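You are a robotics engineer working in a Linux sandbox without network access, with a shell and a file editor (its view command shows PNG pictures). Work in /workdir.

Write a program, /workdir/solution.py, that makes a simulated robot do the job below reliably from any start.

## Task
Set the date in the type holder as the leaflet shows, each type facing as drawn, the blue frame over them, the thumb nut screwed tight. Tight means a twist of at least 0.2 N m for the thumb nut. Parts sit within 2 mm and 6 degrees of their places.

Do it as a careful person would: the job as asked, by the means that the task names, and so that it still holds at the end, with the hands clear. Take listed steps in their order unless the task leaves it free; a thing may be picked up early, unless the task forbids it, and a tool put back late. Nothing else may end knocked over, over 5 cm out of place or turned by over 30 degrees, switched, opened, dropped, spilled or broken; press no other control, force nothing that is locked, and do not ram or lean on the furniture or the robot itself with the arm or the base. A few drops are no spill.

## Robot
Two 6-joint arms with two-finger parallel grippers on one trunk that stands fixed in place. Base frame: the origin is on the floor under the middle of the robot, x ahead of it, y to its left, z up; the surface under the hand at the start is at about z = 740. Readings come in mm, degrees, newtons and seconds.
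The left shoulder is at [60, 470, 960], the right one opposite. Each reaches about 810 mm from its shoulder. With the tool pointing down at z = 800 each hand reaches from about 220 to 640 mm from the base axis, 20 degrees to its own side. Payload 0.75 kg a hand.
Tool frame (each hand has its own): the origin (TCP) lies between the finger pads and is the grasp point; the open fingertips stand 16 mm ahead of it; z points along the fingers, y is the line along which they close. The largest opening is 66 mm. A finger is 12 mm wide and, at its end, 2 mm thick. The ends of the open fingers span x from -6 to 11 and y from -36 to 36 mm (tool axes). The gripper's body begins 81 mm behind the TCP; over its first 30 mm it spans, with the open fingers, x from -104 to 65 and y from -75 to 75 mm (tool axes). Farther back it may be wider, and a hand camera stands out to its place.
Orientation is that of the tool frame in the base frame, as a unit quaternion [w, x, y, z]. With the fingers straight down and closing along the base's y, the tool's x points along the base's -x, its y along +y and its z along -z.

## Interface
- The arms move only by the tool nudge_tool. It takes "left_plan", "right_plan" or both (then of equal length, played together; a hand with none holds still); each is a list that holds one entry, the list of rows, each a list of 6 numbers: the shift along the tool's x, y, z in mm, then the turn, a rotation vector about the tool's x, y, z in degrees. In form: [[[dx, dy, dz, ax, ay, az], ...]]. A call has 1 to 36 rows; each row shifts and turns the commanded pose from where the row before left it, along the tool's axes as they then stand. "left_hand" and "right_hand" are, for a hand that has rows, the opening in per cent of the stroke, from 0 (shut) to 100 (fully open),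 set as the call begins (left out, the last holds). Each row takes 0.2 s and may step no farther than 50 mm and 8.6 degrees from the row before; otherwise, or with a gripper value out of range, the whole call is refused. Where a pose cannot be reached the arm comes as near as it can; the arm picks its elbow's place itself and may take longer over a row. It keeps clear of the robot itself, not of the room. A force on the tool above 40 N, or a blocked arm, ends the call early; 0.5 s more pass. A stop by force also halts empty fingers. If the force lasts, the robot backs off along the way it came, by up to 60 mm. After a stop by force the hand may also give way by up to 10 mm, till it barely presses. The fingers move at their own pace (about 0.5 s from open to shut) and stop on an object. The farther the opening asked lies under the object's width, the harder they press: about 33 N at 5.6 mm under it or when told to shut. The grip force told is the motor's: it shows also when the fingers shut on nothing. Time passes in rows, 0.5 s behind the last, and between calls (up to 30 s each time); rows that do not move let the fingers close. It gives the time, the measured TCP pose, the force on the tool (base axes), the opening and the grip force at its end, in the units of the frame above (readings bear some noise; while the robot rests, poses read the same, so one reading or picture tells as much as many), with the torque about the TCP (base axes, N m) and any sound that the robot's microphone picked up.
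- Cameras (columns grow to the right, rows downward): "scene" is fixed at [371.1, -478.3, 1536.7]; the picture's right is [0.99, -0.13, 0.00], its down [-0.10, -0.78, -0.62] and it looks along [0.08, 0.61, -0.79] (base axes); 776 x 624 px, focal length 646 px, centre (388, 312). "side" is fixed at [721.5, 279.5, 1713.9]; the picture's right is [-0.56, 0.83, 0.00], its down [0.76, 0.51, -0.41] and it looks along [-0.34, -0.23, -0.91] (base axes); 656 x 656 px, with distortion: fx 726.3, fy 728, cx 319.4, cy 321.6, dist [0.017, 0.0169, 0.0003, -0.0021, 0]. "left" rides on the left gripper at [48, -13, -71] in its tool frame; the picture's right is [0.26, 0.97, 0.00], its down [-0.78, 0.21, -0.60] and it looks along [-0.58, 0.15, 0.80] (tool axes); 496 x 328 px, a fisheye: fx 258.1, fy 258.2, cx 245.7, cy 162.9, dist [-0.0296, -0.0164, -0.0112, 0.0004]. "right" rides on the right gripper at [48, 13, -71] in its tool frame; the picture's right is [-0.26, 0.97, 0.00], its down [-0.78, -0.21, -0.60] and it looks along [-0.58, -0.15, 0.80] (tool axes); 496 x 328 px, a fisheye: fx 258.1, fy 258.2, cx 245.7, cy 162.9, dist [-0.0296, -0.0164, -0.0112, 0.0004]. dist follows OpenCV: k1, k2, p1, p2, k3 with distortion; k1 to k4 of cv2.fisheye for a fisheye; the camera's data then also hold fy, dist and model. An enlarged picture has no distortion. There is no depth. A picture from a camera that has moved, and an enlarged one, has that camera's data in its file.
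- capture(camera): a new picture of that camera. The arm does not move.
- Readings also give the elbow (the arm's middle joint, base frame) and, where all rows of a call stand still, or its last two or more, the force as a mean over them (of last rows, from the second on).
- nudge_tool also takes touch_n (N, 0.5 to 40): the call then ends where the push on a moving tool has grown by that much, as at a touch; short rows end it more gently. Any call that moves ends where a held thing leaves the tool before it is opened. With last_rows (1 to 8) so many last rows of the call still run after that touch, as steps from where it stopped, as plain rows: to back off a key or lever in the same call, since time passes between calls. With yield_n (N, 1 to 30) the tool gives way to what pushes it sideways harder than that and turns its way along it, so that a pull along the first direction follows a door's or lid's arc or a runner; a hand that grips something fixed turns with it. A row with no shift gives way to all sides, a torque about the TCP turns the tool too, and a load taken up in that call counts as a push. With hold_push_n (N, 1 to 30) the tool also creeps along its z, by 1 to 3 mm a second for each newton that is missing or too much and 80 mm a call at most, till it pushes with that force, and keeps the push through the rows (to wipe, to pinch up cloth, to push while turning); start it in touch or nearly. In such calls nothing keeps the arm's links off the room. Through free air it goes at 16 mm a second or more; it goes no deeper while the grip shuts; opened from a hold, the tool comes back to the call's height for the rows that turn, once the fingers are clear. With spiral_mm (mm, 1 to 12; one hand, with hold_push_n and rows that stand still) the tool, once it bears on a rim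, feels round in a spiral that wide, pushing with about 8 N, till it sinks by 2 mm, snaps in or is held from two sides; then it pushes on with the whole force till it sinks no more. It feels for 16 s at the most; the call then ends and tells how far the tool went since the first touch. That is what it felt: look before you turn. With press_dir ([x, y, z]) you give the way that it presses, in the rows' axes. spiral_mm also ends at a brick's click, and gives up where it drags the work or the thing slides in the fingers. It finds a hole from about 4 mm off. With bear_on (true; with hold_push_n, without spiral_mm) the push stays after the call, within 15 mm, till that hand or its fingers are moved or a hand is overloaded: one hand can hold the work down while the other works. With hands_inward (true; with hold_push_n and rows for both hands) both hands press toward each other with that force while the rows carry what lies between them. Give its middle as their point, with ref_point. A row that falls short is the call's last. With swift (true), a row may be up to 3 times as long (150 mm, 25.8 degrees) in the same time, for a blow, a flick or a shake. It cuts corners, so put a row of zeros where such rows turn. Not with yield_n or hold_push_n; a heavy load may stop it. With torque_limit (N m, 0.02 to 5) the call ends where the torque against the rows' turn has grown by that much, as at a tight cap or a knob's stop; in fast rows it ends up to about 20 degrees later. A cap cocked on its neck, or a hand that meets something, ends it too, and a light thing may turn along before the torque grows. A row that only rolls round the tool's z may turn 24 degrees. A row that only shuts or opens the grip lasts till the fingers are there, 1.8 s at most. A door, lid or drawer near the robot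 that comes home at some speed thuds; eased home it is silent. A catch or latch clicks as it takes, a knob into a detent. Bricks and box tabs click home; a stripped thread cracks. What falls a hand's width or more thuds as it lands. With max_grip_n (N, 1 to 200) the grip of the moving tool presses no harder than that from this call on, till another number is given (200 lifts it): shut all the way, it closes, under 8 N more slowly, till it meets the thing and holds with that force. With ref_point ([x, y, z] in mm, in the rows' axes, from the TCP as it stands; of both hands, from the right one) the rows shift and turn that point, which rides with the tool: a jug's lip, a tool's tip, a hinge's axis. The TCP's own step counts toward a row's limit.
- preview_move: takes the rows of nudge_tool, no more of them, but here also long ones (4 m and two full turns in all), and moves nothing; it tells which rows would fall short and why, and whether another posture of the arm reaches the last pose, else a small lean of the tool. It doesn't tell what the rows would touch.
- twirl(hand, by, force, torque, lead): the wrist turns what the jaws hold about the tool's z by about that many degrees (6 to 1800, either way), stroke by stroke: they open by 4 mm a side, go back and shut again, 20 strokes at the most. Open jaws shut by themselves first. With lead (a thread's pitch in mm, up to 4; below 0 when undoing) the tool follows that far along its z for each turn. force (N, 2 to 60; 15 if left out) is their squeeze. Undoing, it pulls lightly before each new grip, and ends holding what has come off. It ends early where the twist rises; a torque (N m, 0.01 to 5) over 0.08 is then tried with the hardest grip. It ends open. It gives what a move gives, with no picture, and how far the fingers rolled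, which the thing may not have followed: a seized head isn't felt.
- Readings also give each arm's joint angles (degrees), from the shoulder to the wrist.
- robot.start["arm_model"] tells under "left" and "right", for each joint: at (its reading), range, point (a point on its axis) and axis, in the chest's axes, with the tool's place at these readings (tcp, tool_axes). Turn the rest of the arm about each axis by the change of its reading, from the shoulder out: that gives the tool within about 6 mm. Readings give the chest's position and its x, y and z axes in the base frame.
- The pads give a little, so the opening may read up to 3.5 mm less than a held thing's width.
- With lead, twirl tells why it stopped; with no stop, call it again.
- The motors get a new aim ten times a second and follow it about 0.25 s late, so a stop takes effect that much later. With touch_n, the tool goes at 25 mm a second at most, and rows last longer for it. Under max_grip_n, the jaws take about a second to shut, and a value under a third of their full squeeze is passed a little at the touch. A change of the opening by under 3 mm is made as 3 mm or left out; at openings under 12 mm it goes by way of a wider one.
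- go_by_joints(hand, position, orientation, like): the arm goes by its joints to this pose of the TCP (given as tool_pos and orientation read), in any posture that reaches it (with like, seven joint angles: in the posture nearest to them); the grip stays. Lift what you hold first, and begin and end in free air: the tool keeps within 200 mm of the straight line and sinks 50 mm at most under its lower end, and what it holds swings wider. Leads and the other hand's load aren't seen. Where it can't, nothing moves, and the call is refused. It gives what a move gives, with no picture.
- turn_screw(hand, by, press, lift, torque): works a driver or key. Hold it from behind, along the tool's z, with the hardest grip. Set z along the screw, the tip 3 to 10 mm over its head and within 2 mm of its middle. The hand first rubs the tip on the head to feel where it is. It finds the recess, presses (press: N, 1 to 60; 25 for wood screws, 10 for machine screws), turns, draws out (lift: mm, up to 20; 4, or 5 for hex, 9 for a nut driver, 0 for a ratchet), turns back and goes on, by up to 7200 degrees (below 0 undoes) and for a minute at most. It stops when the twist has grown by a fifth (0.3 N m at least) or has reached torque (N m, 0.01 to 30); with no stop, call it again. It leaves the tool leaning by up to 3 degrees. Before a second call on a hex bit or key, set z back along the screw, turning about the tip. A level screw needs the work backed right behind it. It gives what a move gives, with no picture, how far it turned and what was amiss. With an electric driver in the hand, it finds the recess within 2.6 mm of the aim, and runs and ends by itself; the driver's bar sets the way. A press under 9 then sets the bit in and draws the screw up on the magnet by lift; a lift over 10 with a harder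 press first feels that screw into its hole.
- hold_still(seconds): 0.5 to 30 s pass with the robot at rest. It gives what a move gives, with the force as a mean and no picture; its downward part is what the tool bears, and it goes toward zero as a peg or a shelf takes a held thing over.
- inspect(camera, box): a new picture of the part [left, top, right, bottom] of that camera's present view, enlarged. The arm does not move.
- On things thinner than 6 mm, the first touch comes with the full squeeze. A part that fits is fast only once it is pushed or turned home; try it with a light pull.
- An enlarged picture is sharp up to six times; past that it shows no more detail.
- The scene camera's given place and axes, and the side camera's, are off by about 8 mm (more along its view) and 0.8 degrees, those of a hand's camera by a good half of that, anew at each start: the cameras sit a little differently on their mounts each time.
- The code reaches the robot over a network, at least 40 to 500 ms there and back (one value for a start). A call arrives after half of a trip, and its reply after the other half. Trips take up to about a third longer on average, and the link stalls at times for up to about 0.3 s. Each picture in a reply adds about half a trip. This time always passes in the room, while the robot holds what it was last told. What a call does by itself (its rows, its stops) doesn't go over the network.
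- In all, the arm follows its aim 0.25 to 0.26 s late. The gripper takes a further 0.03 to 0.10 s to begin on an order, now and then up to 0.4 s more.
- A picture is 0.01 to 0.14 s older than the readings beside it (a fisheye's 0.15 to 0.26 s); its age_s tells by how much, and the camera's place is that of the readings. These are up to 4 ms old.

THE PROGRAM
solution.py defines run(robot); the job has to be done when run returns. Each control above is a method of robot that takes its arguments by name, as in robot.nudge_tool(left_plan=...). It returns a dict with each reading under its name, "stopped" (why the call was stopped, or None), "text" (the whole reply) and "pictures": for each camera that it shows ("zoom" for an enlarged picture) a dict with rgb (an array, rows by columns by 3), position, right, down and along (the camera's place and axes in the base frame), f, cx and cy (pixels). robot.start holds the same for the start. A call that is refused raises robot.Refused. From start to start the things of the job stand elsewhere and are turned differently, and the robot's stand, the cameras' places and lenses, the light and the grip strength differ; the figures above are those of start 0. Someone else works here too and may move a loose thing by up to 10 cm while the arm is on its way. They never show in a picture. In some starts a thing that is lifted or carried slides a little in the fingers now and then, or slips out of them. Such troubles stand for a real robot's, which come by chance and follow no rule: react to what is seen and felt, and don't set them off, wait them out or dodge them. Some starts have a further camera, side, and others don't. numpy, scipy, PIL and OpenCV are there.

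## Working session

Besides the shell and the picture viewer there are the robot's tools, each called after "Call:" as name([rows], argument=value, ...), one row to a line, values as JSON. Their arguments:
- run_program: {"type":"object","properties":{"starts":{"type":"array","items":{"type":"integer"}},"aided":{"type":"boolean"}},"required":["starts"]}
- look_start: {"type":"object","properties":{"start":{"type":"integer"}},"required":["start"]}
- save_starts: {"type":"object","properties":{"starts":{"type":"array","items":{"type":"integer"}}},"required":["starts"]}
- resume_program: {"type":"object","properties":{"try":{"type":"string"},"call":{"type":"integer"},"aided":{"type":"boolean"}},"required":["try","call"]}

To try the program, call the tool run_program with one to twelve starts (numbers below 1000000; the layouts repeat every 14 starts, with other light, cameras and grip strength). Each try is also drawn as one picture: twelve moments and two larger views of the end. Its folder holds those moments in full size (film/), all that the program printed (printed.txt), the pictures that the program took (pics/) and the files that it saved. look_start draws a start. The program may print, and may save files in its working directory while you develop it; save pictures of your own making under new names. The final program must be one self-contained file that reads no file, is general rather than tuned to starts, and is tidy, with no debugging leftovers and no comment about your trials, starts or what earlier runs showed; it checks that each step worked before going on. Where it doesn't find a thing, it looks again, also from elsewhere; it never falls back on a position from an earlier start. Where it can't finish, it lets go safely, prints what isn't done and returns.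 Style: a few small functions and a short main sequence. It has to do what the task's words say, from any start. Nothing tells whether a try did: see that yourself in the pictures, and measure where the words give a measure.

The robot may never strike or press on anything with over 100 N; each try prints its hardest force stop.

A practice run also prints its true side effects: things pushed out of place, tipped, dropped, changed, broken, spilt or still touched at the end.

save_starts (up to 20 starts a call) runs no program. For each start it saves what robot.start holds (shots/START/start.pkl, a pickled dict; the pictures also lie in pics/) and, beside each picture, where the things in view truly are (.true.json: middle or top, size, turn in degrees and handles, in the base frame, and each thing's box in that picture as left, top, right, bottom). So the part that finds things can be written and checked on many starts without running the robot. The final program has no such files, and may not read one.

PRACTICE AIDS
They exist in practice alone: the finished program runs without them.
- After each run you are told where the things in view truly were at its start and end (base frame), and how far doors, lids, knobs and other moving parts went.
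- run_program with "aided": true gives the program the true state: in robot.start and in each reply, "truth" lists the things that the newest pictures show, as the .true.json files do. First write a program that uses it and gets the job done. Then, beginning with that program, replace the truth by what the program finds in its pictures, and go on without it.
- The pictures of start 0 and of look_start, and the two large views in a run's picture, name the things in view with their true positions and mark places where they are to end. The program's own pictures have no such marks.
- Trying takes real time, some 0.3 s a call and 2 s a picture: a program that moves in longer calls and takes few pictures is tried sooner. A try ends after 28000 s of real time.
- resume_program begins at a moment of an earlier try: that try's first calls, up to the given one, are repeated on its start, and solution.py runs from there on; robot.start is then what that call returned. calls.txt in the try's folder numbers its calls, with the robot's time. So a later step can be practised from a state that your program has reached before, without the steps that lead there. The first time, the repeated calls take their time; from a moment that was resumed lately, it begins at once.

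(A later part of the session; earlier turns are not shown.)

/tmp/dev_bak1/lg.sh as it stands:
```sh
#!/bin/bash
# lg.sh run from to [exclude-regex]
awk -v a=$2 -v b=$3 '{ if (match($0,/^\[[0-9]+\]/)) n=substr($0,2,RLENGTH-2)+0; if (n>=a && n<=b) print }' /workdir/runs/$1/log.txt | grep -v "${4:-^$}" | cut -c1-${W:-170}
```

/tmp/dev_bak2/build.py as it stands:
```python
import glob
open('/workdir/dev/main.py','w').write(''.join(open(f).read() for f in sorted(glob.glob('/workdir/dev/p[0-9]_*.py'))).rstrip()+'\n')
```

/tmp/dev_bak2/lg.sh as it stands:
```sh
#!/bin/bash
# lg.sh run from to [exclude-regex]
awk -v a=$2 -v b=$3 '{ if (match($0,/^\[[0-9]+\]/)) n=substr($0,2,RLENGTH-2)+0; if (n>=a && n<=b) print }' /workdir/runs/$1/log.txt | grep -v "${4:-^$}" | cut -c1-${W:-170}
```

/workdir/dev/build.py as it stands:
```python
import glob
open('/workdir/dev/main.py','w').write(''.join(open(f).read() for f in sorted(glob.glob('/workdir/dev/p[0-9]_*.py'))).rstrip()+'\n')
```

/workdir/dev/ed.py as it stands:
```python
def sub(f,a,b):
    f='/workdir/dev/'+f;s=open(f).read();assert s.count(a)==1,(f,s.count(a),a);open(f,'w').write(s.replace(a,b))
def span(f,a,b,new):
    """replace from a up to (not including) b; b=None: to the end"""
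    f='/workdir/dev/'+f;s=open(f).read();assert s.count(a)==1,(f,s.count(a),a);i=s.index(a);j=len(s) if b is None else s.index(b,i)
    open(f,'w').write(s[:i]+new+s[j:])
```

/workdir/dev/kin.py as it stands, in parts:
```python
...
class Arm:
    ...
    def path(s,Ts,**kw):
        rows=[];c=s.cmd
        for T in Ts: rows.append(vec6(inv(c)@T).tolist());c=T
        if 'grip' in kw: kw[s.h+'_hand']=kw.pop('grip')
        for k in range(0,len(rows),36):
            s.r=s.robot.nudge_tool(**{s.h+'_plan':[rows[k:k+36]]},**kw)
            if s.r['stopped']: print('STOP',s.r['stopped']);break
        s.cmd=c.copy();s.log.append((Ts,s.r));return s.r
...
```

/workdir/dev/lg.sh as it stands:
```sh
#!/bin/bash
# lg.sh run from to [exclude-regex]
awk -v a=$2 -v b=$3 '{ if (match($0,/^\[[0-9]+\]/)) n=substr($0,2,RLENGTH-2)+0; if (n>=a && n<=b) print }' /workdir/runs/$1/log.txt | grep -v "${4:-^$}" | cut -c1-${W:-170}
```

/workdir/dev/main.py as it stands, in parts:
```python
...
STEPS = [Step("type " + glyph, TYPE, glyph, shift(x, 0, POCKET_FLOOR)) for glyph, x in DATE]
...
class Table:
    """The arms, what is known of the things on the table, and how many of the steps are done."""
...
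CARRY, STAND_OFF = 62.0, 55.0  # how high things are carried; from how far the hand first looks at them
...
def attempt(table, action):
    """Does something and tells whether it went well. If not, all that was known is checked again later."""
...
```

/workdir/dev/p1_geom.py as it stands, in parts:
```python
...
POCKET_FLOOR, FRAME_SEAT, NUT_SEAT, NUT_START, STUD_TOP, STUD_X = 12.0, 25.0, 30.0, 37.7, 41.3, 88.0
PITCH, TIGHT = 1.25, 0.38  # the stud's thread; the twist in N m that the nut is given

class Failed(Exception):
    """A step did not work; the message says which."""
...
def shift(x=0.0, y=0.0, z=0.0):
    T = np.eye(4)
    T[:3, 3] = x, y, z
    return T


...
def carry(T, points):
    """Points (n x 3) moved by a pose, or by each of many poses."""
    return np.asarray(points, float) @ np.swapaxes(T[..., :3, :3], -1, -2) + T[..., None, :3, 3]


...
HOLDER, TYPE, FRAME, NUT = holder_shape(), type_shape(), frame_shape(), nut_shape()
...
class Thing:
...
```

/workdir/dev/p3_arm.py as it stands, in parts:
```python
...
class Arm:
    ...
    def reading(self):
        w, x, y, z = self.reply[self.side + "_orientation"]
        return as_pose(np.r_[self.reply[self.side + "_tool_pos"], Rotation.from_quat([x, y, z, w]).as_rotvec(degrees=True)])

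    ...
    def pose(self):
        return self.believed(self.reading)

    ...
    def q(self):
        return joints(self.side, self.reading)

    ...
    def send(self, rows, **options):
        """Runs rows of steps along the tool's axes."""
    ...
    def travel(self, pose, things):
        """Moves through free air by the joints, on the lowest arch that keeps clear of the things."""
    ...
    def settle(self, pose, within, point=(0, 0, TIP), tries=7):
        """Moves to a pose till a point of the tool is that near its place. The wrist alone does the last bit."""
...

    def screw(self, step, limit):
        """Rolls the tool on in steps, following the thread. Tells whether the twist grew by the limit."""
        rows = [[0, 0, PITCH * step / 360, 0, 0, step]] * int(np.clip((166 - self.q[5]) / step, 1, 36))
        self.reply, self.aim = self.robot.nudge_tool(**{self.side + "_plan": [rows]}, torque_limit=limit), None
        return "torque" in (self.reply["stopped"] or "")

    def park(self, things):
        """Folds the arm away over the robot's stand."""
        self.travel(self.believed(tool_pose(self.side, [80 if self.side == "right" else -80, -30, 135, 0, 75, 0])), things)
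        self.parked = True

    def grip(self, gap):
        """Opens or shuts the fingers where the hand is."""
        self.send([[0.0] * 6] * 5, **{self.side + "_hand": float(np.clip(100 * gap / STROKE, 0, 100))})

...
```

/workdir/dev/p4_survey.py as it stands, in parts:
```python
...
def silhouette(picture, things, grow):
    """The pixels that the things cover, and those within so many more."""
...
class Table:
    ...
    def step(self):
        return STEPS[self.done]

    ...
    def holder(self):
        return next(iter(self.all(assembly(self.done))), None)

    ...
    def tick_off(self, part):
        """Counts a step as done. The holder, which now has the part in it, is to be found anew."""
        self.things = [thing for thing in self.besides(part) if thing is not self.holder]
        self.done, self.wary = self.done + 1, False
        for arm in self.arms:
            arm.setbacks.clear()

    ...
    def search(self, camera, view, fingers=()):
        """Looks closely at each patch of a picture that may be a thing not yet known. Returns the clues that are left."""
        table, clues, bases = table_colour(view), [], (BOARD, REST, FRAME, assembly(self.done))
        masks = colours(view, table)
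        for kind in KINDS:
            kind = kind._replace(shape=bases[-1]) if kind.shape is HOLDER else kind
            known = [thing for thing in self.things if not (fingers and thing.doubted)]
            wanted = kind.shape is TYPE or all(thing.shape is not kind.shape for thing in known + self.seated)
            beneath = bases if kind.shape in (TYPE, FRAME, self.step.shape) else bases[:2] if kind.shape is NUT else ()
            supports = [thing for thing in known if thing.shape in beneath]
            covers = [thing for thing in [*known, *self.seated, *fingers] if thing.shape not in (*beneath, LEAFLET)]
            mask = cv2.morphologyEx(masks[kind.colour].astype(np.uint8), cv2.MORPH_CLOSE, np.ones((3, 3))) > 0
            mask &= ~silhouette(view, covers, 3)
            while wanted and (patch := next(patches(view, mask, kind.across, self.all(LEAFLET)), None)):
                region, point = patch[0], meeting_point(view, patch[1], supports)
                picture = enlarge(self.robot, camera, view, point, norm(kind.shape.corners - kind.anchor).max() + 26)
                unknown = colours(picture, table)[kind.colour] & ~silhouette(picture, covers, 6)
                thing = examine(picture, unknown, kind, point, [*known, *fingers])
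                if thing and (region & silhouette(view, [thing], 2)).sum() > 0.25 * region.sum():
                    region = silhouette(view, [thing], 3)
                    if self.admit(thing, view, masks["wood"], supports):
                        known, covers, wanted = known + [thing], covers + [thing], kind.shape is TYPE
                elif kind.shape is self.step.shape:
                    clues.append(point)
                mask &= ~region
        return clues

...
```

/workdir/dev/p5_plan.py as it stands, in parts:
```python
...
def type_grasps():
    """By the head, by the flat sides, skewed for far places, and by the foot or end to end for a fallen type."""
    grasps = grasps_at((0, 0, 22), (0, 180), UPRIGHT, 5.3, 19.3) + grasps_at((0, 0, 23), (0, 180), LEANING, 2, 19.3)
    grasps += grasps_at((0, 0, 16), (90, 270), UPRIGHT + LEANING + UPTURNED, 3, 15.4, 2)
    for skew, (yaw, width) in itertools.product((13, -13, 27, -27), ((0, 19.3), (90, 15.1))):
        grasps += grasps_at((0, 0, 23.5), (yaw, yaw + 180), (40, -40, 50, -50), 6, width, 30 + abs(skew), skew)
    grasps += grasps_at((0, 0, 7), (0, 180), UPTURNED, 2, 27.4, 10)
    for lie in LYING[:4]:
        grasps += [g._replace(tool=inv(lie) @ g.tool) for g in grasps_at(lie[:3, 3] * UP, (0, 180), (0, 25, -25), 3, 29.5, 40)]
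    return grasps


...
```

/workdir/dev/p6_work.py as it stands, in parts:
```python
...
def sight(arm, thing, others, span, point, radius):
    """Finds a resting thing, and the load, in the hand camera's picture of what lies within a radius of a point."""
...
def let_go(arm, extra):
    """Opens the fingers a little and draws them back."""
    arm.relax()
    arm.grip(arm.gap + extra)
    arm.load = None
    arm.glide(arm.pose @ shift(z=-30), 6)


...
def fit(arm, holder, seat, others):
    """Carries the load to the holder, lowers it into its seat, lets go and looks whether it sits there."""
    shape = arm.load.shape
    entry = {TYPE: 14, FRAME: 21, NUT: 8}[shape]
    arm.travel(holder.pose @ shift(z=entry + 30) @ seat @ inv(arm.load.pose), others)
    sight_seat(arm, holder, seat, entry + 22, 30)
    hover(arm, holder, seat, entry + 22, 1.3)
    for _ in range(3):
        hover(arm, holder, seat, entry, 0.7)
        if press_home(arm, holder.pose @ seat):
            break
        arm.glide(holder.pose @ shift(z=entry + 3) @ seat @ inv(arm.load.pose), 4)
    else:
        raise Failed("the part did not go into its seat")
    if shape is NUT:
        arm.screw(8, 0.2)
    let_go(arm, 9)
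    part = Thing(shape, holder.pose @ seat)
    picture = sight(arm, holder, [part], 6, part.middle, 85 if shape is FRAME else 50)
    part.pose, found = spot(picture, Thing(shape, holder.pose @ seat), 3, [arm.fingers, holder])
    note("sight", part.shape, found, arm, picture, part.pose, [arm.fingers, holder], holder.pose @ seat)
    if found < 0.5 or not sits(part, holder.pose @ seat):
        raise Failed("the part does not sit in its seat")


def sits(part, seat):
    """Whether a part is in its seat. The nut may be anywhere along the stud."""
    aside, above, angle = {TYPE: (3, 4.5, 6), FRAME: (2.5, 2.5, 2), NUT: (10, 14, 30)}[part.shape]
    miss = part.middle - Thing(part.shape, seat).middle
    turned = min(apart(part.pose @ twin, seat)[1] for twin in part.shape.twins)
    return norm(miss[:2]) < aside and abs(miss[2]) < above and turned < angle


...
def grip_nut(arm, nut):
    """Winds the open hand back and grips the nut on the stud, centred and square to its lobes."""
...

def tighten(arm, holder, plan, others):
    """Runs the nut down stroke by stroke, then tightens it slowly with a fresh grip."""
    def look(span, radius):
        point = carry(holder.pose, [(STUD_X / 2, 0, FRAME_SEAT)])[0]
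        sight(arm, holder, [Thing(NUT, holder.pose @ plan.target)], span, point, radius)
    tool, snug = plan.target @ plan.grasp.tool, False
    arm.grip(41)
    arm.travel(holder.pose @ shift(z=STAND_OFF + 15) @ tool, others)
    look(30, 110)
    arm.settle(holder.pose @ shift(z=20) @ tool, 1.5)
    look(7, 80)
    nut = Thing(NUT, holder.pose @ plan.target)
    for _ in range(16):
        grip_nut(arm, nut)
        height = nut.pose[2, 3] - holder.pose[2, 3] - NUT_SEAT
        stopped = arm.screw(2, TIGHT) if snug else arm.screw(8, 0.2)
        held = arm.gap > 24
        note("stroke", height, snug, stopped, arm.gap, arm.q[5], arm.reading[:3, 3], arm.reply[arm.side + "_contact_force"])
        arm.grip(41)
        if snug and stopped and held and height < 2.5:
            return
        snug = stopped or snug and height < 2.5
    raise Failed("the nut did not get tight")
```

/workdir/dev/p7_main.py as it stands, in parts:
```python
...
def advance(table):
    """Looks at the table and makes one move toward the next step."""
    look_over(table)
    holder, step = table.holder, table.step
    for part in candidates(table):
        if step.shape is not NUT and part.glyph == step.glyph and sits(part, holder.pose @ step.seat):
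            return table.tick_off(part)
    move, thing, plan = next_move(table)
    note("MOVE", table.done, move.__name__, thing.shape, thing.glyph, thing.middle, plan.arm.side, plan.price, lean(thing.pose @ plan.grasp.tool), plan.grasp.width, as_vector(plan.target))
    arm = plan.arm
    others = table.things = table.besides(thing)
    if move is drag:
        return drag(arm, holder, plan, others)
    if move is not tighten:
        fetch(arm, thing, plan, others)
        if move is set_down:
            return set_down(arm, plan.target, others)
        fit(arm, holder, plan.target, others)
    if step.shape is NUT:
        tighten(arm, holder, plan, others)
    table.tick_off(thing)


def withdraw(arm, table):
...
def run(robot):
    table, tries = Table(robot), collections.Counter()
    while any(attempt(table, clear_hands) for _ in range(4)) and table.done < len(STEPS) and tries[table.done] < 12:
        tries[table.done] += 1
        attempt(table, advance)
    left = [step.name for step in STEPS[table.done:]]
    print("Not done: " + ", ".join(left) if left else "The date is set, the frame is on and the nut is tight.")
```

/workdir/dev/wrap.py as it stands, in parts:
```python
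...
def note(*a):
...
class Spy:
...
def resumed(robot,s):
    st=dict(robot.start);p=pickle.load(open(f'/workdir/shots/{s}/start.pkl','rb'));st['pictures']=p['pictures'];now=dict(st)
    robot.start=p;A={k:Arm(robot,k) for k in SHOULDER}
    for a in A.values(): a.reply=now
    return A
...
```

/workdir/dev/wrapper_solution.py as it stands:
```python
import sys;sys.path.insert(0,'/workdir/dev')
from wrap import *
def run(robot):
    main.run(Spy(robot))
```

```bash
cd /workdir/dev; cat > /tmp/e1.py <<'E'
from ed import *
sub('p1_geom.py',"PITCH, TIGHT = 1.25, 0.38  # the stud's thread; the twist in N m that the nut is given","PITCH = 1.25\nTIGHT, ENOUGH = 0.38, 0.27  # the twist in N m that the nut is given if the grip holds; the least that counts")
sub('p6_work.py','FRAME: (2.5, 2.5, 2)','FRAME: (3, 4.5, 2)')
span('p3_arm.py','    def screw(self','    def park','''    def screw(self):
        """Rolls the tool on as far as the wrist goes, following the thread. Tells whether the twist rose and stopped it."""
        rows = [[0, 0, PITCH * 8 / 360, 0, 0, 8]] * int(np.clip((164 - self.q[5]) / 8, 1, 36))
        self.reply, self.aim = self.robot.nudge_tool(**{self.side + "_plan": [rows]}, torque_limit=0.2), None
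        return "torque" in (self.reply["stopped"] or "")

    def roll(self):
        """Rolls the tool on a little. Returns the twist against that, which includes the wrist's friction."""
        self.send([[0, 0, 0, 0, 0, 1.5]] * 2 + [[0] * 6] * 3)
        self.aim = None
        return -self.reading[:3, 2] @ self.reply[self.side + "_ft_torque"]

''')
sub('p6_work.py','''    if shape is NUT:
        arm.screw(8, 0.2)
    let_go(arm, 9)
    part = Thing(shape, holder.pose @ seat)
''','''    if shape is NUT:
        arm.screw()
    let_go(arm, 9)


def check_seat(arm, holder, step):
    """Looks whether the part that was just let go sits in its seat."""
    shape, seat = step.shape, step.seat
    part = Thing(shape, holder.pose @ seat)
''')
sub('p6_work.py','lowers it into its seat, lets go and looks whether it sits there."""','lowers it into its seat and lets go."""')
span('p6_work.py','def tighten(',None,'''def nip_up(arm, nut):
    """Grips the nut afresh and turns it by small steps till it is tight or the fingers ride over its lobes. Returns the twist."""
    friction = arm.roll()
    grip_nut(arm, nut)
    twists, gaps = [0], [arm.gap]
    while len(twists) < 15 and max(twists) < TIGHT and gaps[-1] < min(gaps) + 0.6:
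        twists.append(arm.roll() - friction)
        gaps.append(arm.gap)
    note("nip", friction, np.round(twists, 2).tolist(), gaps, arm.reply[arm.side + "_grip_force"])
    arm.grip(41)
    return max(twists)


def tighten(arm, holder, plan, others):
    """Runs the nut down stroke by stroke till it is snug, then nips it up."""
    def look(span, radius):
        point = carry(holder.pose, [(STUD_X / 2, 0, FRAME_SEAT)])[0]
        sight(arm, holder, [Thing(NUT, holder.pose @ plan.target)], span, point, radius)
    tool = plan.target @ plan.grasp.tool
    arm.grip(41)
    arm.travel(holder.pose @ shift(z=STAND_OFF + 15) @ tool, others)
    look(30, 110)
    arm.settle(holder.pose @ shift(z=20) @ tool, 1.5)
    look(7, 80)
    nut = Thing(NUT, holder.pose @ plan.target)
    for _ in range(14):
        grip_nut(arm, nut)
        snug = arm.screw()
        note("stroke", nut.pose[2, 3] - holder.pose[2, 3] - NUT_SEAT, snug, arm.gap, arm.q[5], arm.reading[:3, 3], arm.reply[arm.side + "_contact_force"])
        arm.grip(41)
        if snug and nip_up(arm, nut) > ENOUGH and nut.pose[2, 3] - holder.pose[2, 3] < NUT_SEAT + 4.5:
            return
    raise Failed("the nut did not get tight")
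''')
sub('p7_main.py','''    if step.shape is NUT:
        tighten(arm, holder, plan, others)
    table.tick_off(thing)''','''    if step.shape is NUT:
        tighten(arm, holder, plan, others)
    else:
        check_seat(arm, holder, step)
    table.tick_off(thing)''')
sub('p4_survey.py','''            mask &= ~silhouette(view, covers, 3)
''','''            mask &= ~silhouette(view, fingers if kind.shape is FRAME else covers, 3)
''')
E
./py /tmp/e1.py && python3 build.py; cd ..; grep -n "def resumed" -A8 dev/wrap.py | head -3; ls shots | tr '\n' ' '
```

```text
60:def resumed(robot,s):
61-    st=dict(robot.start);p=pickle.load(open(f'/workdir/shots/{s}/start.pkl','rb'));st['pictures']=p['pictures'];now=dict(st)
62-    robot.start=p;A={k:Arm(robot,k) for k in SHOULDER}
0 1 10 11 12 13 14 15 16 17 18 19 2 3 4 5 6 7 8 9 
```

Call:
save_starts(starts=[65])

```text
shots/65: start.pkl, pics/000_scene.true.json, pics/000_right.true.json, pics/000_left.true.json, pics/000_side.true.json
```

```bash
cd /workdir; cat > solution.py <<'E'
import sys;sys.path.insert(0,'/workdir/dev')
from wrap import *
def run(robot):
    spy=Spy(robot);A=resumed(spy,65);table=Table(spy);table.arms=list(A.values());table.done=6
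    a=A['right'];a.grip(41);a.send([[0,0,0,0,0,8]]*30);a.grip(0)
    for k in range(8):
        a.send([[0,0,0,0,0,-2]]*2+[[0]*6]*2);print(a.q[5].round(),a.reply['right_ft_torque'][2],a.gap)
    a.send([[0,0,-1.25*8/360,0,0,-8]]*20);print(a.reply['right_ft_torque'][2],a.gap);a.grip(41)
    tries=0
    while any(attempt(table, clear_hands) for _ in range(4)) and table.done < len(STEPS) and tries < 3:
        tries += 1
        attempt(table, advance)
    print(table.done)
E
```

```text
(no output)
```

Call:
resume_program(try="034_start65", call=580)

```text
start 65: the program ran to its end; ended at 1367 s after 140 calls; force stops 1, the hardest at 40 N; side effects: none; picture: runs/037_start65/film.png
truly, at the start (base frame, mm): type holder middle [364.0, 33.0, 761.0], turned -38.0 degrees; figure one type middle [378.0, -284.0, 755.0], turned -28.0 degrees; letter kay type middle [380.0, -160.0, 755.0], turned 104.0 degrees; figure two type middle [556.0, -165.0, 748.0], turned 50.0 degrees; figure seven type middle [690.0, -238.0, 755.0], turned 145.0 degrees; figure two type middle [575.0, -102.0, 755.0], turned 98.0 degrees; blue clamp frame middle [476.0, 261.0, 758.0], turned -62.0 degrees; thumb nut middle [566.0, 74.0, 746.0], turned 131.0 degrees; figure five type middle [488.0, -206.0, 763.0], turned -91.0 degrees; type board middle [516.0, -276.0, 744.0], turned -91.0 degrees; figure three type middle [545.0, -276.0, 763.0], turned -91.0 degrees; frame rest middle [476.0, 261.0, 748.0], turned -62.0 degrees
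truly, at the end (base frame, mm): type holder middle [321.0, -7.0, 761.0], turned -76.0 degrees; figure one type middle [329.0, -37.0, 767.0], turned -75.0 degrees; letter kay type middle [318.0, 5.0, 767.0], turned -76.0 degrees; figure two type middle [324.0, -19.0, 767.0], turned -76.0 degrees; figure seven type middle [335.0, -64.0, 767.0], turned -75.0 degrees; figure two type middle [340.0, -81.0, 767.0], turned -76.0 degrees; blue clamp frame middle [329.0, -39.0, 768.0], turned 104.0 degrees; thumb nut middle [351.0, -123.0, 776.0], turned 179.0 degrees; frame rest middle [476.0, 261.0, 748.0], turned -62.0 degrees
94.0 -0.12 26.8
90.0 -0.13 26.2
86.0 -0.08 25.4
82.0 -0.24 25.2
78.0 -0.29 25.1
75.0 -0.3 25.1
70.0 -0.24 25.1
67.0 -0.25 25.1
-0.08 25.1
Setback: the right arm was stopped: stopped in row 4 (right hand): the force on the tool passed its limit at 40 N (the readings are from after the stop); the commanded pose is now the measured one.
Setback: the right arm was stopped: stopped in row 23 (right hand): the held thing left the tool; the commanded pose is now the measured one.
7
```

```bash
cd /workdir; grep "MOVE\|FAILED\|dragged\|stroke\|nip\|NUT" runs/036_start65/log.txt | cut -c1-220
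```

```text
grep: runs/036_start65/log.txt: No such file or directory
```

```bash
cd /workdir; ls runs | tail -4; W=230 dev/lg.sh 037_start65 0 200 "examine.*\(TYPE\|BOARD\|REST\|LEAF\)"
```

```text
034_start65
034_start68
035_start65
037_start65
[15] calibrate left 0.95
[21] calibrate right 1.00
[24] examine 2 shape 0.92 None [420.5  11.3 746.2   1.3  -1.8 -42.6]
[30] examine 8 NUT 0.88 None [484.1 -47.7 779.2  -0.1  -2.4  -6.3]
[33] sight 9 left shape 0.91 gap 66.00 in tool [ 35.1 -50.7 109.5]
[33] BEARING left 0.91 30.08 20.00 112.18 [35.  -2.2  0.3] [-0.2 -1.1  0.4]
[38] sight 10 right shape 0.91 gap 66.00 in tool [-60.4  73.5 126.7]
[38] BEARING right 0.91 40.37 20.00 112.18 [38.   3.6 -3.5] [-0.9 -2.3 -0.1]
[40] MOVE 6 fit NUT None [481.6 -43.1 789.1] right 0.00 0.00 27 [  88.     0.    37.7   -0.    -0.  -150. ]
[43] sight 11 right NUT 0.86 gap 50.00 in tool [-12.1  -6.   99.9] moved [  6.3 -13.7 -13.8  -0.   -0.    0.2]
[45] sight 12 right NUT 0.80 gap 50.00 in tool [ 1.9 -0.3 44.6] moved [-0.9  0.1 -0.7  0.  -0.  -0.3]
[49] sight 13 right NUT 0.86 gap 42.00 in tool [-0.4  0.7 21. ] moved [-0.5 -0.  -0.6  0.   0.  -0.3]
[54] grip 26.00 27 [ 0.4  0.1  0.9 -0.1  0.1 -0.2]
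[59] load 14 right NUT 0.86 gap 25.20 in tool [-0.1  0.2 20.9]
[59] SLID [-0.7  0.2  2.3  0.   0.  -8.8]
[59] sight 15 right shape 0.87 gap 25.20 in tool [-92.4  -6.7  59. ] moved [-8.5  1.8  2.6 -0.  -0.  -1.9]
[61] REPLY nudge_tool stopped in row 4 (right hand): the force on the tool passed its limit at 40 N (the readings are from after the stop); the commanded pose is now the measured one
[61] FAILED the right arm was stopped: stopped in row 4 (right hand): the force on the tool passed its limit at 40 N (the readings are from after the stop); the commanded pose is now the measured one
[66] REPLY nudge_tool stopped in row 23 (right hand): the held thing left the tool; the commanded pose is now the measured one
[66] FAILED the right arm was stopped: stopped in row 23 (right hand): the held thing left the tool; the commanded pose is now the measured one
[74] examine 17 shape 0.97 None [368.4 -31.7 743.6   2.3  -1.8 -74.3]
[80] examine 23 NUT 0.60 None None
[81] examine 24 NUT 0.98 None [ 389.5 -111.8  778.7   -0.2   -2.5   -0.5]
[84] sight 25 left shape 0.90 gap 66.00 in tool [-25.7  -6.3 124.3]
[84] BEARING left 0.90 22.94 0.00 112.18 [36.1 -0.5 -0.7] [-0.3 -1.8  0.8]
[89] sight 26 right shape 0.87 gap 65.80 in tool [-20.6   3.3 130.3]
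[89] BEARING right 0.87 22.94 0.00 112.18 [35.5  3.7 -1.9] [ 0.3 -4.2  0.3]
[93] LOOK right [ 371.7 -127.2  891.3  -46.6  173.9    0. ]
[95] examine 27 NUT 0.75 None [ 393.2 -119.7  772.9    1.2   -2.5   -0.3]
[96] MOVE 6 tighten NUT None [ 392.1 -120.   781. ] right -0.00 0.00 27 [ 88.    0.   37.7   0.    0.  -30. ]
[99] sight 28 right shape 0.83 gap 40.70 in tool [-89.4  -2.8 123.9] moved [-1.1  0.4  0.6  0.   0.  -0.2]
[101] sight 29 right shape 0.84 gap 40.70 in tool [-86.1   0.2  77.2] moved [-1.1 -1.  -1.1 -0.   0.  -0.2]
[103] sight 30 right NUT 0.63 gap 40.70 in tool [-1.3  2.4 44.1] moved [ -0.3  -1.2  -5.7  -0.    0.  -14.7]
[106] stroke 1.95 False 25.30 153.27 [ 353.4 -127.1  790.3] [-1.5, -2.8, 0.0]
[111] sight 31 right NUT 0.66 gap 41.20 in tool [-0.3 -0.4 18.2] moved [-1.8 -0.2 -1.1 -0.  -0.   5.8]
[115] REPLY nudge_tool stopped in row 5 (right hand): the torque grew by the amount asked; the commanded pose is now the measured one
[115] stroke 0.81 True 25.20 -114.47 [ 351.3 -125.7  790.7] [1.2, 3.1, 1.7]
[120] sight 32 right NUT 0.68 gap 41.00 in tool [ 0.6  1.3 17.7] moved [ 0.4  0.   0.8  0.  -0.  -0.9]
[136] nip 0.12 [0.0, 0.13, 0.09, 0.11, 0.12, 0.05, 0.03, -0.08, 0.17, 0.24, 0.29, 0.29, 0.28, 0.29] [27.0, 27.0, 27.0, 26.9, 26.6, 26.4, 26.0, 25.4, 25.2, 25.1, 25.2, 25.3, 25.4, 25.8] 21.10
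[137] DONE 7
```

```bash
cd /workdir/dev; sed -i 's/TIGHT, ENOUGH = 0.38, 0.27/TIGHT, ENOUGH = 0.38, 0.24/' p1_geom.py; sed -i 's/NUT: (10, 14, 30)/NUT: (15, 14, 30)/' p6_work.py; python3 build.py; cp wrapper_solution.py ../solution.py
```

```text
(no output)
```

Call:
run_program(starts=[56,59,60,62,64,66])

```text
start 56: the program ran to its end; ended at 1162 s after 538 calls; force stops 0; side effects: none; picture: runs/038_start56/film.png
truly, at the start (base frame, mm): type holder middle [415.0, 55.0, 761.0], turned 174.0 degrees; figure one type middle [605.0, -212.0, 755.0], turned -118.0 degrees; letter kay type middle [422.0, -40.0, 755.0], turned 62.0 degrees; figure two type middle [591.0, -92.0, 755.0], turned 170.0 degrees; figure seven type middle [472.0, 137.0, 755.0], turned 54.0 degrees; figure two type middle [335.0, -227.0, 755.0], turned -83.0 degrees; blue clamp frame middle [455.0, 361.0, 758.0], turned -74.0 degrees; thumb nut middle [604.0, 59.0, 746.0], turned -75.0 degrees; figure five type middle [476.0, -76.0, 763.0], turned -90.0 degrees; type board middle [505.0, -145.0, 744.0], turned -90.0 degrees; figure three type middle [534.0, -145.0, 763.0], turned -90.0 degrees; frame rest middle [455.0, 361.0, 748.0], turned -74.0 degrees
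truly, at the end (base frame, mm): type holder middle [413.0, 62.0, 761.0], turned 169.0 degrees; figure one type middle [382.0, 68.0, 767.0], turned 168.0 degrees; letter kay type middle [425.0, 59.0, 767.0], turned 169.0 degrees; figure two type middle [338.0, 77.0, 767.0], turned 168.0 degrees; figure seven type middle [356.0, 73.0, 767.0], turned 168.0 degrees; figure two type middle [400.0, 64.0, 767.0], turned 169.0 degrees; blue clamp frame middle [382.0, 68.0, 768.0], turned 169.0 degrees; thumb nut middle [295.0, 86.0, 776.0], turned 6.0 degrees; frame rest middle [455.0, 361.0, 748.0], turned -74.0 degrees
Setback: the right arm was stopped: stopped in row 1 (right hand): the held thing left the tool; the commanded pose is now the measured one.
The date is set, the frame is on and the nut is tight.

start 59: the program ran to its end; ended at 1122 s after 512 calls; force stops 0; side effects: none; picture: runs/038_start59/film.png
truly, at the start (base frame, mm): type holder middle [338.0, 169.0, 761.0], turned 61.0 degrees; figure one type middle [621.0, -396.0, 755.0], turned -112.0 degrees; letter kay type middle [419.0, -416.0, 755.0], turned -76.0 degrees; figure two type middle [391.0, -262.0, 755.0], turned -138.0 degrees; figure seven type middle [554.0, -157.0, 755.0], turned -73.0 degrees; figure two type middle [454.0, -370.0, 763.0], turned -28.0 degrees; blue clamp frame middle [576.0, 237.0, 758.0], turned -100.0 degrees; thumb nut middle [508.0, -12.0, 746.0], turned 127.0 degrees; figure five type middle [456.0, -220.0, 763.0], turned -84.0 degrees; figure three type middle [521.0, -282.0, 763.0], turned -84.0 degrees; type board middle [492.0, -285.0, 744.0], turned -84.0 degrees; frame rest middle [576.0, 237.0, 748.0], turned -100.0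 degrees; date type leaflet middle [755.0, -130.0, 873.0], turned -94.0 degrees
truly, at the end (base frame, mm): type holder middle [333.0, 172.0, 761.0], turned 66.0 degrees; figure one type middle [346.0, 200.0, 767.0], turned 66.0 degrees; letter kay type middle [328.0, 161.0, 767.0], turned 66.0 degrees; figure two type middle [365.0, 242.0, 767.0], turned 66.0 degrees; figure seven type middle [358.0, 225.0, 767.0], turned 65.0 degrees; figure two type middle [338.0, 184.0, 767.0], turned 65.0 degrees; blue clamp frame middle [347.0, 201.0, 768.0], turned 65.0 degrees; thumb nut middle [383.0, 282.0, 776.0], turned -132.0 degrees; figure five type middle [456.0, -220.0, 763.0], turned -84.0 degrees
The date is set, the frame is on and the nut is tight.

start 60: the program ran to its end; ended at 1338 s after 583 calls; force stops 0; side effects: none; picture: runs/038_start60/film.png
truly, at the start (base frame, mm): type holder middle [314.0, 30.0, 761.0], turned -70.0 degrees; figure one type middle [392.0, -282.0, 755.0], turned -47.0 degrees; letter kay type middle [315.0, -251.0, 755.0], turned 9.0 degrees; figure two type middle [476.0, -405.0, 755.0], turned -103.0 degrees; figure seven type middle [553.0, 25.0, 755.0], turned 87.0 degrees; figure two type middle [417.0, -102.0, 755.0], turned -111.0 degrees; blue clamp frame middle [482.0, 244.0, 758.0], turned -59.0 degrees; thumb nut middle [604.0, 89.0, 746.0], turned 114.0 degrees; frame rest middle [482.0, 244.0, 748.0], turned -59.0 degrees; figure five type middle [476.0, -176.0, 763.0], turned -90.0 degrees; type board middle [505.0, -245.0, 744.0], turned -90.0 degrees; figure three type middle [534.0, -245.0, 763.0], turned -90.0 degrees
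truly, at the end (base frame, mm): type holder middle [309.0, 27.0, 761.0], turned -74.0 degrees; figure one type middle [318.0, -4.0, 767.0], turned -74.0 degrees; letter kay type middle [306.0, 38.0, 767.0], turned -74.0 degrees; figure two type middle [331.0, -47.0, 767.0], turned -74.0 degrees; figure seven type middle [326.0, -29.0, 767.0], turned -74.0 degrees; figure two type middle [313.0, 14.0, 767.0], turned -74.0 degrees; blue clamp frame middle [318.0, -4.0, 768.0], turned -74.0 degrees; thumb nut middle [343.0, -89.0, 776.0], turned 151.0 degrees
Setback: a part is not where it was.
Setback: the left arm was stopped: stopped in row 8 (left hand): the held thing left the tool; the commanded pose is now the measured one.
The date is set, the frame is on and the nut is tight.

start 62: the program ran to its end; ended at 1295 s after 609 calls; force stops 0; side effects: none; picture: runs/038_start62/film.png
truly, at the start (base frame, mm): type holder middle [418.0, 153.0, 761.0], turned -178.0 degrees; figure one type middle [438.0, 33.0, 755.0], turned -66.0 degrees; letter kay type middle [297.0, -36.0, 755.0], turned -87.0 degrees; figure two type middle [616.0, -165.0, 755.0], turned -132.0 degrees; figure seven type middle [336.0, -131.0, 755.0], turned -86.0 degrees; figure two type middle [553.0, 19.0, 755.0], turned 106.0 degrees; blue clamp frame middle [440.0, 383.0, 758.0], turned -96.0 degrees; thumb nut middle [512.0, 88.0, 746.0], turned 104.0 degrees; figure five type middle [476.0, -126.0, 763.0], turned -90.0 degrees; frame rest middle [440.0, 383.0, 748.0], turned -96.0 degrees; type board middle [505.0, -195.0, 744.0], turned -90.0 degrees; figure three type middle [534.0, -195.0, 763.0], turned -90.0 degrees; blue dosing cup middle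 [515.0, 570.0, 758.0], turned -90.0 degrees; blue dosing cup middle [440.0, 615.0, 758.0], turned -90.0 degrees; steel hopper middle [625.0, 550.0, 786.0], turned -90.0 degrees; blue dosing cup middle [440.0, 690.0, 758.0], turned -90.0 degrees
truly, at the end (base frame, mm): type holder middle [494.0, 210.0, 761.0], turned 174.0 degrees; figure one type middle [462.0, 213.0, 767.0], turned 174.0 degrees; letter kay type middle [506.0, 208.0, 767.0], turned 175.0 degrees; figure two type middle [417.0, 218.0, 767.0], turned 174.0 degrees; figure seven type middle [435.0, 216.0, 767.0], turned 174.0 degrees; figure two type middle [481.0, 211.0, 767.0], turned 174.0 degrees; blue clamp frame middle [462.0, 213.0, 768.0], turned -5.0 degrees; thumb nut middle [374.0, 221.0, 776.0], turned 21.0 degrees; frame rest middle [440.0, 383.0, 748.0], turned -96.0 degrees
Setback: the right arm was stopped: stopped in row 7 (right hand): the held thing left the tool; the commanded pose is now the measured one.
Setback: the left arm was stopped: stopped in row 4 (left hand): the held thing left the tool; the commanded pose is now the measured one.
The date is set, the frame is on and the nut is tight.

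start 64: the program ran to its end; ended at 1419 s after 629 calls; force stops 0; side effects: none; picture: runs/038_start64/film.png
truly, at the start (base frame, mm): type holder middle [396.0, 106.0, 761.0], turned 49.0 degrees; figure one type middle [381.0, -76.0, 755.0], turned -99.0 degrees; letter kay type middle [594.0, -41.0, 755.0], turned 102.0 degrees; figure two type middle [306.0, -313.0, 755.0], turned 60.0 degrees; figure seven type middle [626.0, -163.0, 755.0], turned 73.0 degrees; figure two type middle [332.0, -100.0, 755.0], turned 51.0 degrees; blue clamp frame middle [504.0, 365.0, 758.0], turned -79.0 degrees; thumb nut middle [598.0, 171.0, 746.0], turned -5.0 degrees; figure five type middle [476.0, -176.0, 763.0], turned -90.0 degrees; type board middle [505.0, -245.0, 744.0], turned -90.0 degrees; figure three type middle [534.0, -245.0, 763.0], turned -90.0 degrees; frame rest middle [504.0, 365.0, 748.0], turned -79.0 degrees; blue dosing cup middle [515.0, 520.0, 758.0], turned -90.0 degrees
truly, at the end (base frame, mm): type holder middle [390.0, 111.0, 761.0], turned 55.0 degrees; figure one type middle [409.0, 137.0, 767.0], turned 55.0 degrees; letter kay type middle [383.0, 102.0, 767.0], turned 55.0 degrees; figure two type middle [435.0, 174.0, 767.0], turned 54.0 degrees; figure seven type middle [424.0, 159.0, 767.0], turned 55.0 degrees; figure two type middle [398.0, 122.0, 767.0], turned 55.0 degrees; blue clamp frame middle [410.0, 138.0, 768.0], turned -125.0 degrees; thumb nut middle [460.0, 210.0, 776.0], turned 14.0 degrees; figure five type middle [476.0, -176.0, 763.0], turned -90.0 degrees
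Setback: the fingers did not close on the part as planned.
Setback: the left arm was stopped: stopped in row 6 (left hand): the held thing left the tool; the commanded pose is now the measured one.
The date is set, the frame is on and the nut is tight.

start 66: the program ran to its end; ended at 864 s after 421 calls; force stops 0; side effects: none; picture: runs/038_start66/film.png
truly, at the start (base frame, mm): type holder middle [418.0, 161.0, 761.0], turned -179.0 degrees; figure one type middle [411.0, -216.0, 755.0], turned -26.0 degrees; letter kay type middle [611.0, -264.0, 755.0], turned 32.0 degrees; figure two type middle [391.0, 66.0, 755.0], turned 106.0 degrees; figure seven type middle [474.0, -290.0, 755.0], turned -112.0 degrees; figure two type middle [289.0, -65.0, 755.0], turned -143.0 degrees; blue clamp frame middle [536.0, 398.0, 758.0], turned -77.0 degrees; thumb nut middle [440.0, 47.0, 746.0], turned -106.0 degrees; figure five type middle [476.0, -76.0, 763.0], turned -90.0 degrees; type board middle [505.0, -145.0, 744.0], turned -90.0 degrees; figure three type middle [534.0, -145.0, 763.0], turned -90.0 degrees; frame rest middle [536.0, 398.0, 748.0], turned -77.0 degrees
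truly, at the end (base frame, mm): type holder middle [416.0, 169.0, 761.0], turned 175.0 degrees; figure one type middle [385.0, 171.0, 767.0], turned 175.0 degrees; letter kay type middle [428.0, 168.0, 767.0], turned 176.0 degrees; figure two type middle [339.0, 176.0, 767.0], turned 175.0 degrees; figure seven type middle [358.0, 174.0, 767.0], turned 175.0 degrees; figure two type middle [403.0, 170.0, 767.0], turned 175.0 degrees; blue clamp frame middle [383.0, 172.0, 768.0], turned -5.0 degrees; thumb nut middle [296.0, 179.0, 776.0], turned -108.0 degrees
The date is set, the frame is on and the nut is tight.
```

```bash
cd /workdir; for d in $(ls -d runs/* | tail -6); do echo == $d; grep "FAILED\|dragged\|nip" $d/log.txt | cut -c1-200; done
```

```text
== runs/038_start56
[44] FAILED the right arm was stopped: stopped in row 1 (right hand): the held thing left the tool; the commanded pose is now the measured one
[534] nip 0.04 [0.0, 0.21, 0.26, 0.16, 0.09, 0.09, 0.11, 0.06, -0.02, 0.14, 0.3, 0.4] [26.9, 26.9, 26.9, 26.9, 26.5, 26.5, 26.1, 25.7, 25.4, 25.0, 25.0, 25.0] 32.90
== runs/038_start59
[507] nip 0.08 [0.0, 0.32, 0.39] [25.9, 25.9, 25.9] 32.30
== runs/038_start60
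[35] FAILED a part is not where it was
[142] FAILED the left arm was stopped: stopped in row 8 (left hand): the held thing left the tool; the commanded pose is now the measured one
[579] nip 0.13 [0.0, 0.33, 0.3, 0.27, 0.15] [26.2, 26.2, 26.2, 26.6, 26.9] 25.60
== runs/038_start62
[44] FAILED the right arm was stopped: stopped in row 7 (right hand): the held thing left the tool; the commanded pose is now the measured one
[103] FAILED the left arm was stopped: stopped in row 4 (left hand): the held thing left the tool; the commanded pose is now the measured one
[605] nip 0.12 [0.0, 0.26, 0.24, 0.35, 0.34, 0.34, 0.27] [25.9, 25.9, 25.9, 25.9, 26.0, 26.3, 26.5] 33.20
== runs/038_start64
[191] FAILED the fingers did not close on the part as planned
[393] FAILED the left arm was stopped: stopped in row 6 (left hand): the held thing left the tool; the commanded pose is now the measured one
[625] nip 0.12 [0.0, 0.16, 0.16, 0.05, 0.08, 0.07, -0.14, -0.22, 0.05, 0.25, 0.27, 0.32, 0.42] [26.9, 26.9, 26.9, 26.6, 26.6, 26.2, 25.9, 25.3, 25.0, 25.0, 25.0, 25.0, 25.0] 32.40
== runs/038_start66
[416] nip -0.02 [0.0, 0.11, -0.05, 0.4] [26.0, 25.7, 25.2, 25.2] 27.70
```

```bash
cd /workdir; for s in 56 59 60 62 64 66; do echo == $s; grep "MOVE\|FAILED\|dragged\|SLID\|LOOK\|spiral\|felt" runs/038_start$s/log.txt | sed 's/the commanded pose.*//; s/the right arm was stopped: //; s/the left arm was stopped: //' | cut -c1-105 | awk '{ if ($2=="MOVE") printf "%s %s %s %s %s %s| ", $1,$3,$4,$6,$(NF>12?10:9),""; else if ($2=="LOOK") printf "%sLOOK| ",$1; else print }'; echo; done;  W=170 dev/lg.sh 038_start64 174 191; W=170 dev/lg.sh 038_start60 30 62 "examine.*\(NUT\|BOARD\|REST\|LEAF\|FRAME\)"
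```

```text
== 56
[30] 0 fit 2 754.5] | [44] FAILED stopped in row 1 (right hand): the held thing left the tool; 
[69]LOOK| [75]LOOK| [81] 0 set_down 2 right | [116]LOOK| [119] 0 fit 2 left | [153] 1 fit 7 left | [170] SLID [-0.1  0.2  4.1  0.1 -0.5 -0.1]
[194] 2 fit 1 754.5] | [229] 3 set_down None 753.4] | [257] 3 fit 2 left | [303] 4 fit K left | [346] 5 fit None left | [363] SLID [ 2.6  0.1 -0.8  1.  -0.2  0. ]
[389] 6 set_down None ] | [404] SLID [-0.8 -0.1 -0.7  4.8 -0.2 -5.7]
[413] 6 fit None ] | [436] SLID [ 0.1 -0.1 -0.3 -0.  -0.   7.3]

== 59
[33] 0 set_down 2 754.5] | [59] 0 fit 2 left | [92] 1 set_down 7 754.5] | [117] 1 fit 7 left | [151] 2 set_down 1 754.5] | [178] 2 fit 1 left | [208] 3 set_down 2 762.5] | [236] 3 fit 2 left | [268] 4 set_down K 754.5] | [295] 4 fit K left | [323] 5 fit None left | [365] 6 set_down None ] | [396] 6 fit None ] | 
== 60
[31] 0 fit 2 754.5] | [35] FAILED a part is not where it was
[57]LOOK| [61] 0 fit 2 754.5] | [99] 1 set_down 7 left | [128] 1 fit 7 left | [142] FAILED stopped in row 8 (left hand): the held thing left the tool; 
[167]LOOK| [171] 1 set_down None ] | [188] SLID [ 1.5 -0.1  0.5  2.4  5.2  0.8]
[200]LOOK| [204] 1 set_down None ] | [224] SLID [ 2.8 -0.2  1.4  0.3 -6.6  0.2]
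[235]LOOK| [238] 1 fit 7 left | [275] 2 fit 1 754.5] | [315] 3 fit 2 754.5] | [352] 4 fit K 754.5] | [392] 5 fit None left | [424] 6 set_down None ] | [444] SLID [-0.7 -0.1 -0.4 -5.4  3.3  6.4]
[455] 6 fit None ] | [471] SLID [-2.5  0.1 -1.   0.  -0.  -6.7]

== 62
[31] 0 set_down 2 right | [44] FAILED stopped in row 7 (right hand): the held thing left the tool; 
[81]LOOK| [86] 0 set_down 2 left | [103] FAILED stopped in row 4 (left hand): the held thing left the tool; 
[129]LOOK| [133] 0 set_down 2 754.5] | [152] SLID [ -4.6   0.2   0.8  -1.5 -13.6  -0.6]
[164]LOOK| [168] 0 fit 2 left | [200] 1 set_down 7 754.5] | [226] 1 fit 7 left | [257] 2 fit 1 left | [295] 3 set_down 2 ] | [324]LOOK| [328] 3 set_down None ] | [355] 3 fit 2 left | [389] 4 fit K left | [428] 5 fit None left | [443] SLID [-0.2  0.1  2.5  0.2  0.1  0.2]
[464] 6 set_down None ] | [491] 6 fit None ] | [504] SLID [-0.4  0.2  0.6 -0.  -0.  -8.4]

== 64
[35] 0 set_down 2 754.5] | [51] SLID [-0.9 -0.2  3.1 -0.  -4.2  0. ]
[63] 0 fit 2 left | [104] 1 set_down 7 754.5] | [123] SLID [ 1.   0.2 -2.7 -0.8 -2.8 -0.4]
[135] 1 fit 7 left | [179] 2 fit 1 left | [191] FAILED the fingers did not close on the part as planned
[216]LOOK| [219] 2 fit 1 left | [243] SLID [-1.3 -0.1  3.7 -0.  -0.4 -0.1]
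[257] 3 set_down 2 right | [281] 3 fit 2 left | [319] 4 set_down K right | [343] 4 fit K left | [362] SLID [-0.8 -0.1  2.8  1.4  2.2 -0.9]
[377] 5 fit None left | [393] FAILED stopped in row 6 (left hand): the held thing left the tool; 
[416]LOOK| [419] 5 fit None left | [438] SLID [-0.6 -0.   4.3  0.   1.4 -0.1]
[462] 6 set_down None ] | [495] 6 fit None ] | 
== 66
[31] 0 fit 2 left | [62] 1 set_down 7 754.5] | [85] 1 fit 7 left | [120] 2 set_down 1 754.5] | [144] 2 fit 1 left | [177] 3 fit 2 left | [211] 4 set_down K 754.5] | [235] 4 fit K left | [265] 5 fit None left | [307] 6 fit None ] | 
[174] sight 56 left shape 0.93 gap 28.20 in tool [25.9  2.1 75.1] moved [-0.4 -0.1 -0.4 -0.   0.  -0.1]
[174] sight 57 left TYPE 0.92 gap 28.20 in tool [ 0.6  1.6 62.3] moved [-0.  -0.8  0.8 -0.   0.   0. ]
[174] DONE 2
[178] examine 58 shape 0.98 None [409.4 144.9 725.5   0.8  -0.8  48.2]
[179] examine 59 TYPE 0.60 None None
[179] MOVE 2 fit TYPE 1 [381.9 -66.9 754.5] left 38.89 20.00 19.30 [-1.1  0.  12.   0.   0.   0. ]
[182] sight 60 left TYPE 0.90 gap 42.20 in tool [ 7.5  3.5 94.4] moved [ 0.7 -2.9  6.1 -0.   0.   0.2]
[184] sight 61 left TYPE 0.86 gap 42.20 in tool [ 7.9  3.  56.4] moved [ 1.3 -0.   0.4  0.1  1.4 -0.4]
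[188] sight 62 left TYPE 0.88 gap 34.20 in tool [ 8.8  1.1 33.8] moved [ 0.4 -0.4  0.4  0.7  0.3 -0.6]
[191] grip 26.90 19.30 [ 0.4 -0.1  1.4 -0.4 -0.5 -0. ]
[191] FAILED the fingers did not close on the part as planned
[31] MOVE 0 fit TYPE 2 [ 470.  -417.4  754.5] right 5.20 0.00 19.30 [44.5  0.  12.   0.   0.   0. ]
[35] sight 16 right TYPE 0.30 gap 42.00 in tool [-46.2  16.5  96.7] moved [  3.6 -50.1   1.9   1.5   1.9  10.8]
[35] FAILED a part is not where it was
[40] examine 18 shape 0.99 None [320.2  -3.3 724.7   0.1  -0.4 -69.2]
[43] examine 21 TYPE 1.28 2 [ 517.9 -366.5  729.    -0.4   -0.8 -104.1]
[44] examine 22 TYPE 1.28 1 [ 388.1 -288.   727.6   -0.3   -0.1  -46.7]
[45] examine 23 TYPE 1.30 3 [ 531.8 -249.1  734.9   -0.2   -0.6  -89.9]
[46] examine 24 TYPE 1.30 5 [ 472.6 -181.   735.6   -0.1   -0.3  -89.8]
[47] examine 25 TYPE 1.17 K [ 311.6 -253.2  722.6   -1.5   -0.1    9.5]
[48] examine 26 TYPE 1.28 2 [ 413.2 -105.9  725.5   -0.2   -0.3 -111.3]
[49] examine 27 TYPE 1.26 7 [549.8  20.8 726.2  -0.5  -0.2  87.2]
[53] sight 29 right shape 0.97 gap 66.10 in tool [-24.3  -5.9 124.1]
[53] BEARING right 0.97 26.47 0.00 112.18 [ -3.6 -20.2   5.3] [ 0.1  4.8 -3.3]
[57] LOOK right [ 494.5 -384.4  864.5  -46.6  173.9    0. ]
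[59] examine 30 TYPE 1.29 2 [ 510.3 -384.9  741.2   -5.8   -0.1 -103.7]
[60] examine 31 TYPE 1.28 2 [ 402.5 -125.8  737.7   -5.1   -1.7 -111. ]
[61] MOVE 0 fit TYPE 2 [ 511.8 -384.   754.5] right 16.18 0.00 19.30 [44.5  0.  12.   0.   0.   0. ]
```

```bash
cd /workdir/dev; sed -i 's/grasps = grasps_at((0, 0, 22), (0, 180), UPRIGHT, 5.3, 19.3)/grasps = grasps_at((0, 0, 23), (0, 180), UPRIGHT, 5.3, 19.3)/' p5_plan.py; sed -i 's/tries\[table.done\] < 12/tries[table.done] < 16/' p7_main.py; python3 build.py; cat mock.py; cat s0.py
```

```text
from s0 import *
import wrap,sys
class Mock:
    """replays a run's first scene picture and its zooms"""
    def __init__(s,d):
        fs=sorted(glob.glob(d+'/pics/*.png'));s.wide=pic([f for f in fs if 'scene' in f and '000_' not in f][0]);s.z=[pic(f) for f in fs if 'zoom' in f][:14]
        s.z=[z for z in s.z if norm(np.array(z['position'])-s.wide['position'])<1];s.miss=0
    def capture(s,camera): return dict(pictures={camera:s.wide})
    def inspect(s,camera,box):
        W=Picture(s.wide);c=(np.array(box[:2])+box[2:])/2;w=box[2]-box[0]
        def cost(z):
            Z=Picture(z);return norm(W.pixels(Z.eye+1000*Z.ray(Z.size/2))-c)/w+abs(np.log(Z.size[0]/Z.f*W.f/w))
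        z=min(s.z,key=cost)
        if cost(z)>0.5:
            s.miss+=1;k=776/w;z=dict(s.wide);z['rgb']=cv2.resize(s.wide['rgb'][box[1]:box[3],box[0]:box[2]],None,fx=k,fy=k,interpolation=cv2.INTER_CUBIC)
            z.update(f=z['f']*k,cx=(z['cx']-box[0])*k,cy=(z['cy']-box[1])*k);z.pop('fy',None)
        return dict(pictures=dict(zoom=z))
if __name__=='__main__':
    for d in sys.argv[1:]:
        s=int(d.split('start')[-1]);os.makedirs(f'/tmp/m{s}',exist_ok=True);os.chdir(f'/tmp/m{s}');os.system('rm -f *.jpg');N[0]=0;wrap.LOG=open('log.txt','w')
        M=Mock(d);M.start=pickle.load(open(f'/workdir/shots/{s%14}/start.pkl','rb'));T=Table(M);t0=time.time();T.survey();print(s,s%14,f'{time.time()-t0:.0f}s',M.miss,compare(T.things,known(s)),flush=True)
from t5 import *
import cv2
def pic(path):
    d=json.load(open(path[:-4]+'.json'));d['rgb']=cv2.imread(path)[...,::-1].copy();return d
WIDE=[(int(p.split('start')[1].split('/')[0]),p) for p in sorted(glob.glob('/workdir/runs/022_start*/pics/*.png')) if ('scene' in p or 'side' in p) and '000_' not in p]
SHOTS=[(s,p) for s in range(20) for p in sorted(glob.glob(f'/workdir/shots/{s}/pics/000_s*.png'))]
def known(s):
    T=things_of(truth(s%14))
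    return [t for k,t in enumerate(T) if not any(o.shape is t.shape and norm(o.middle-t.middle)<5 for o in T[:k])]
def tiles(ims,cols,path,size=None):
    h,w=size or (max(i.shape[0] for i in ims),max(i.shape[1] for i in ims))
    out=np.zeros((h*((len(ims)-1)//cols+1),w*cols,3),np.uint8)
    for k,i in enumerate(ims):
        f=min(h/i.shape[0],w/i.shape[1]);i=cv2.resize(i,None,fx=f,fy=f,interpolation=cv2.INTER_AREA)[:h,:w]
        out[k//cols*h:k//cols*h+i.shape[0],k%cols*w:k%cols*w+i.shape[1]]=i
    cv2.imwrite('/workdir/v/'+path,out)
def source(overlay):
    """the saved picture that an overlay was drawn on"""
    o=cv2.imread(overlay);best=(1e9,None)
    for f in glob.glob(os.path.dirname(overlay)+'/pics/*.png'):
        i=cv2.imread(f)
        if i.shape==o.shape: best=min(best,(np.abs(i[::4,::4].astype(int)-o[::4,::4]).mean(),f))
    return best[1]
```

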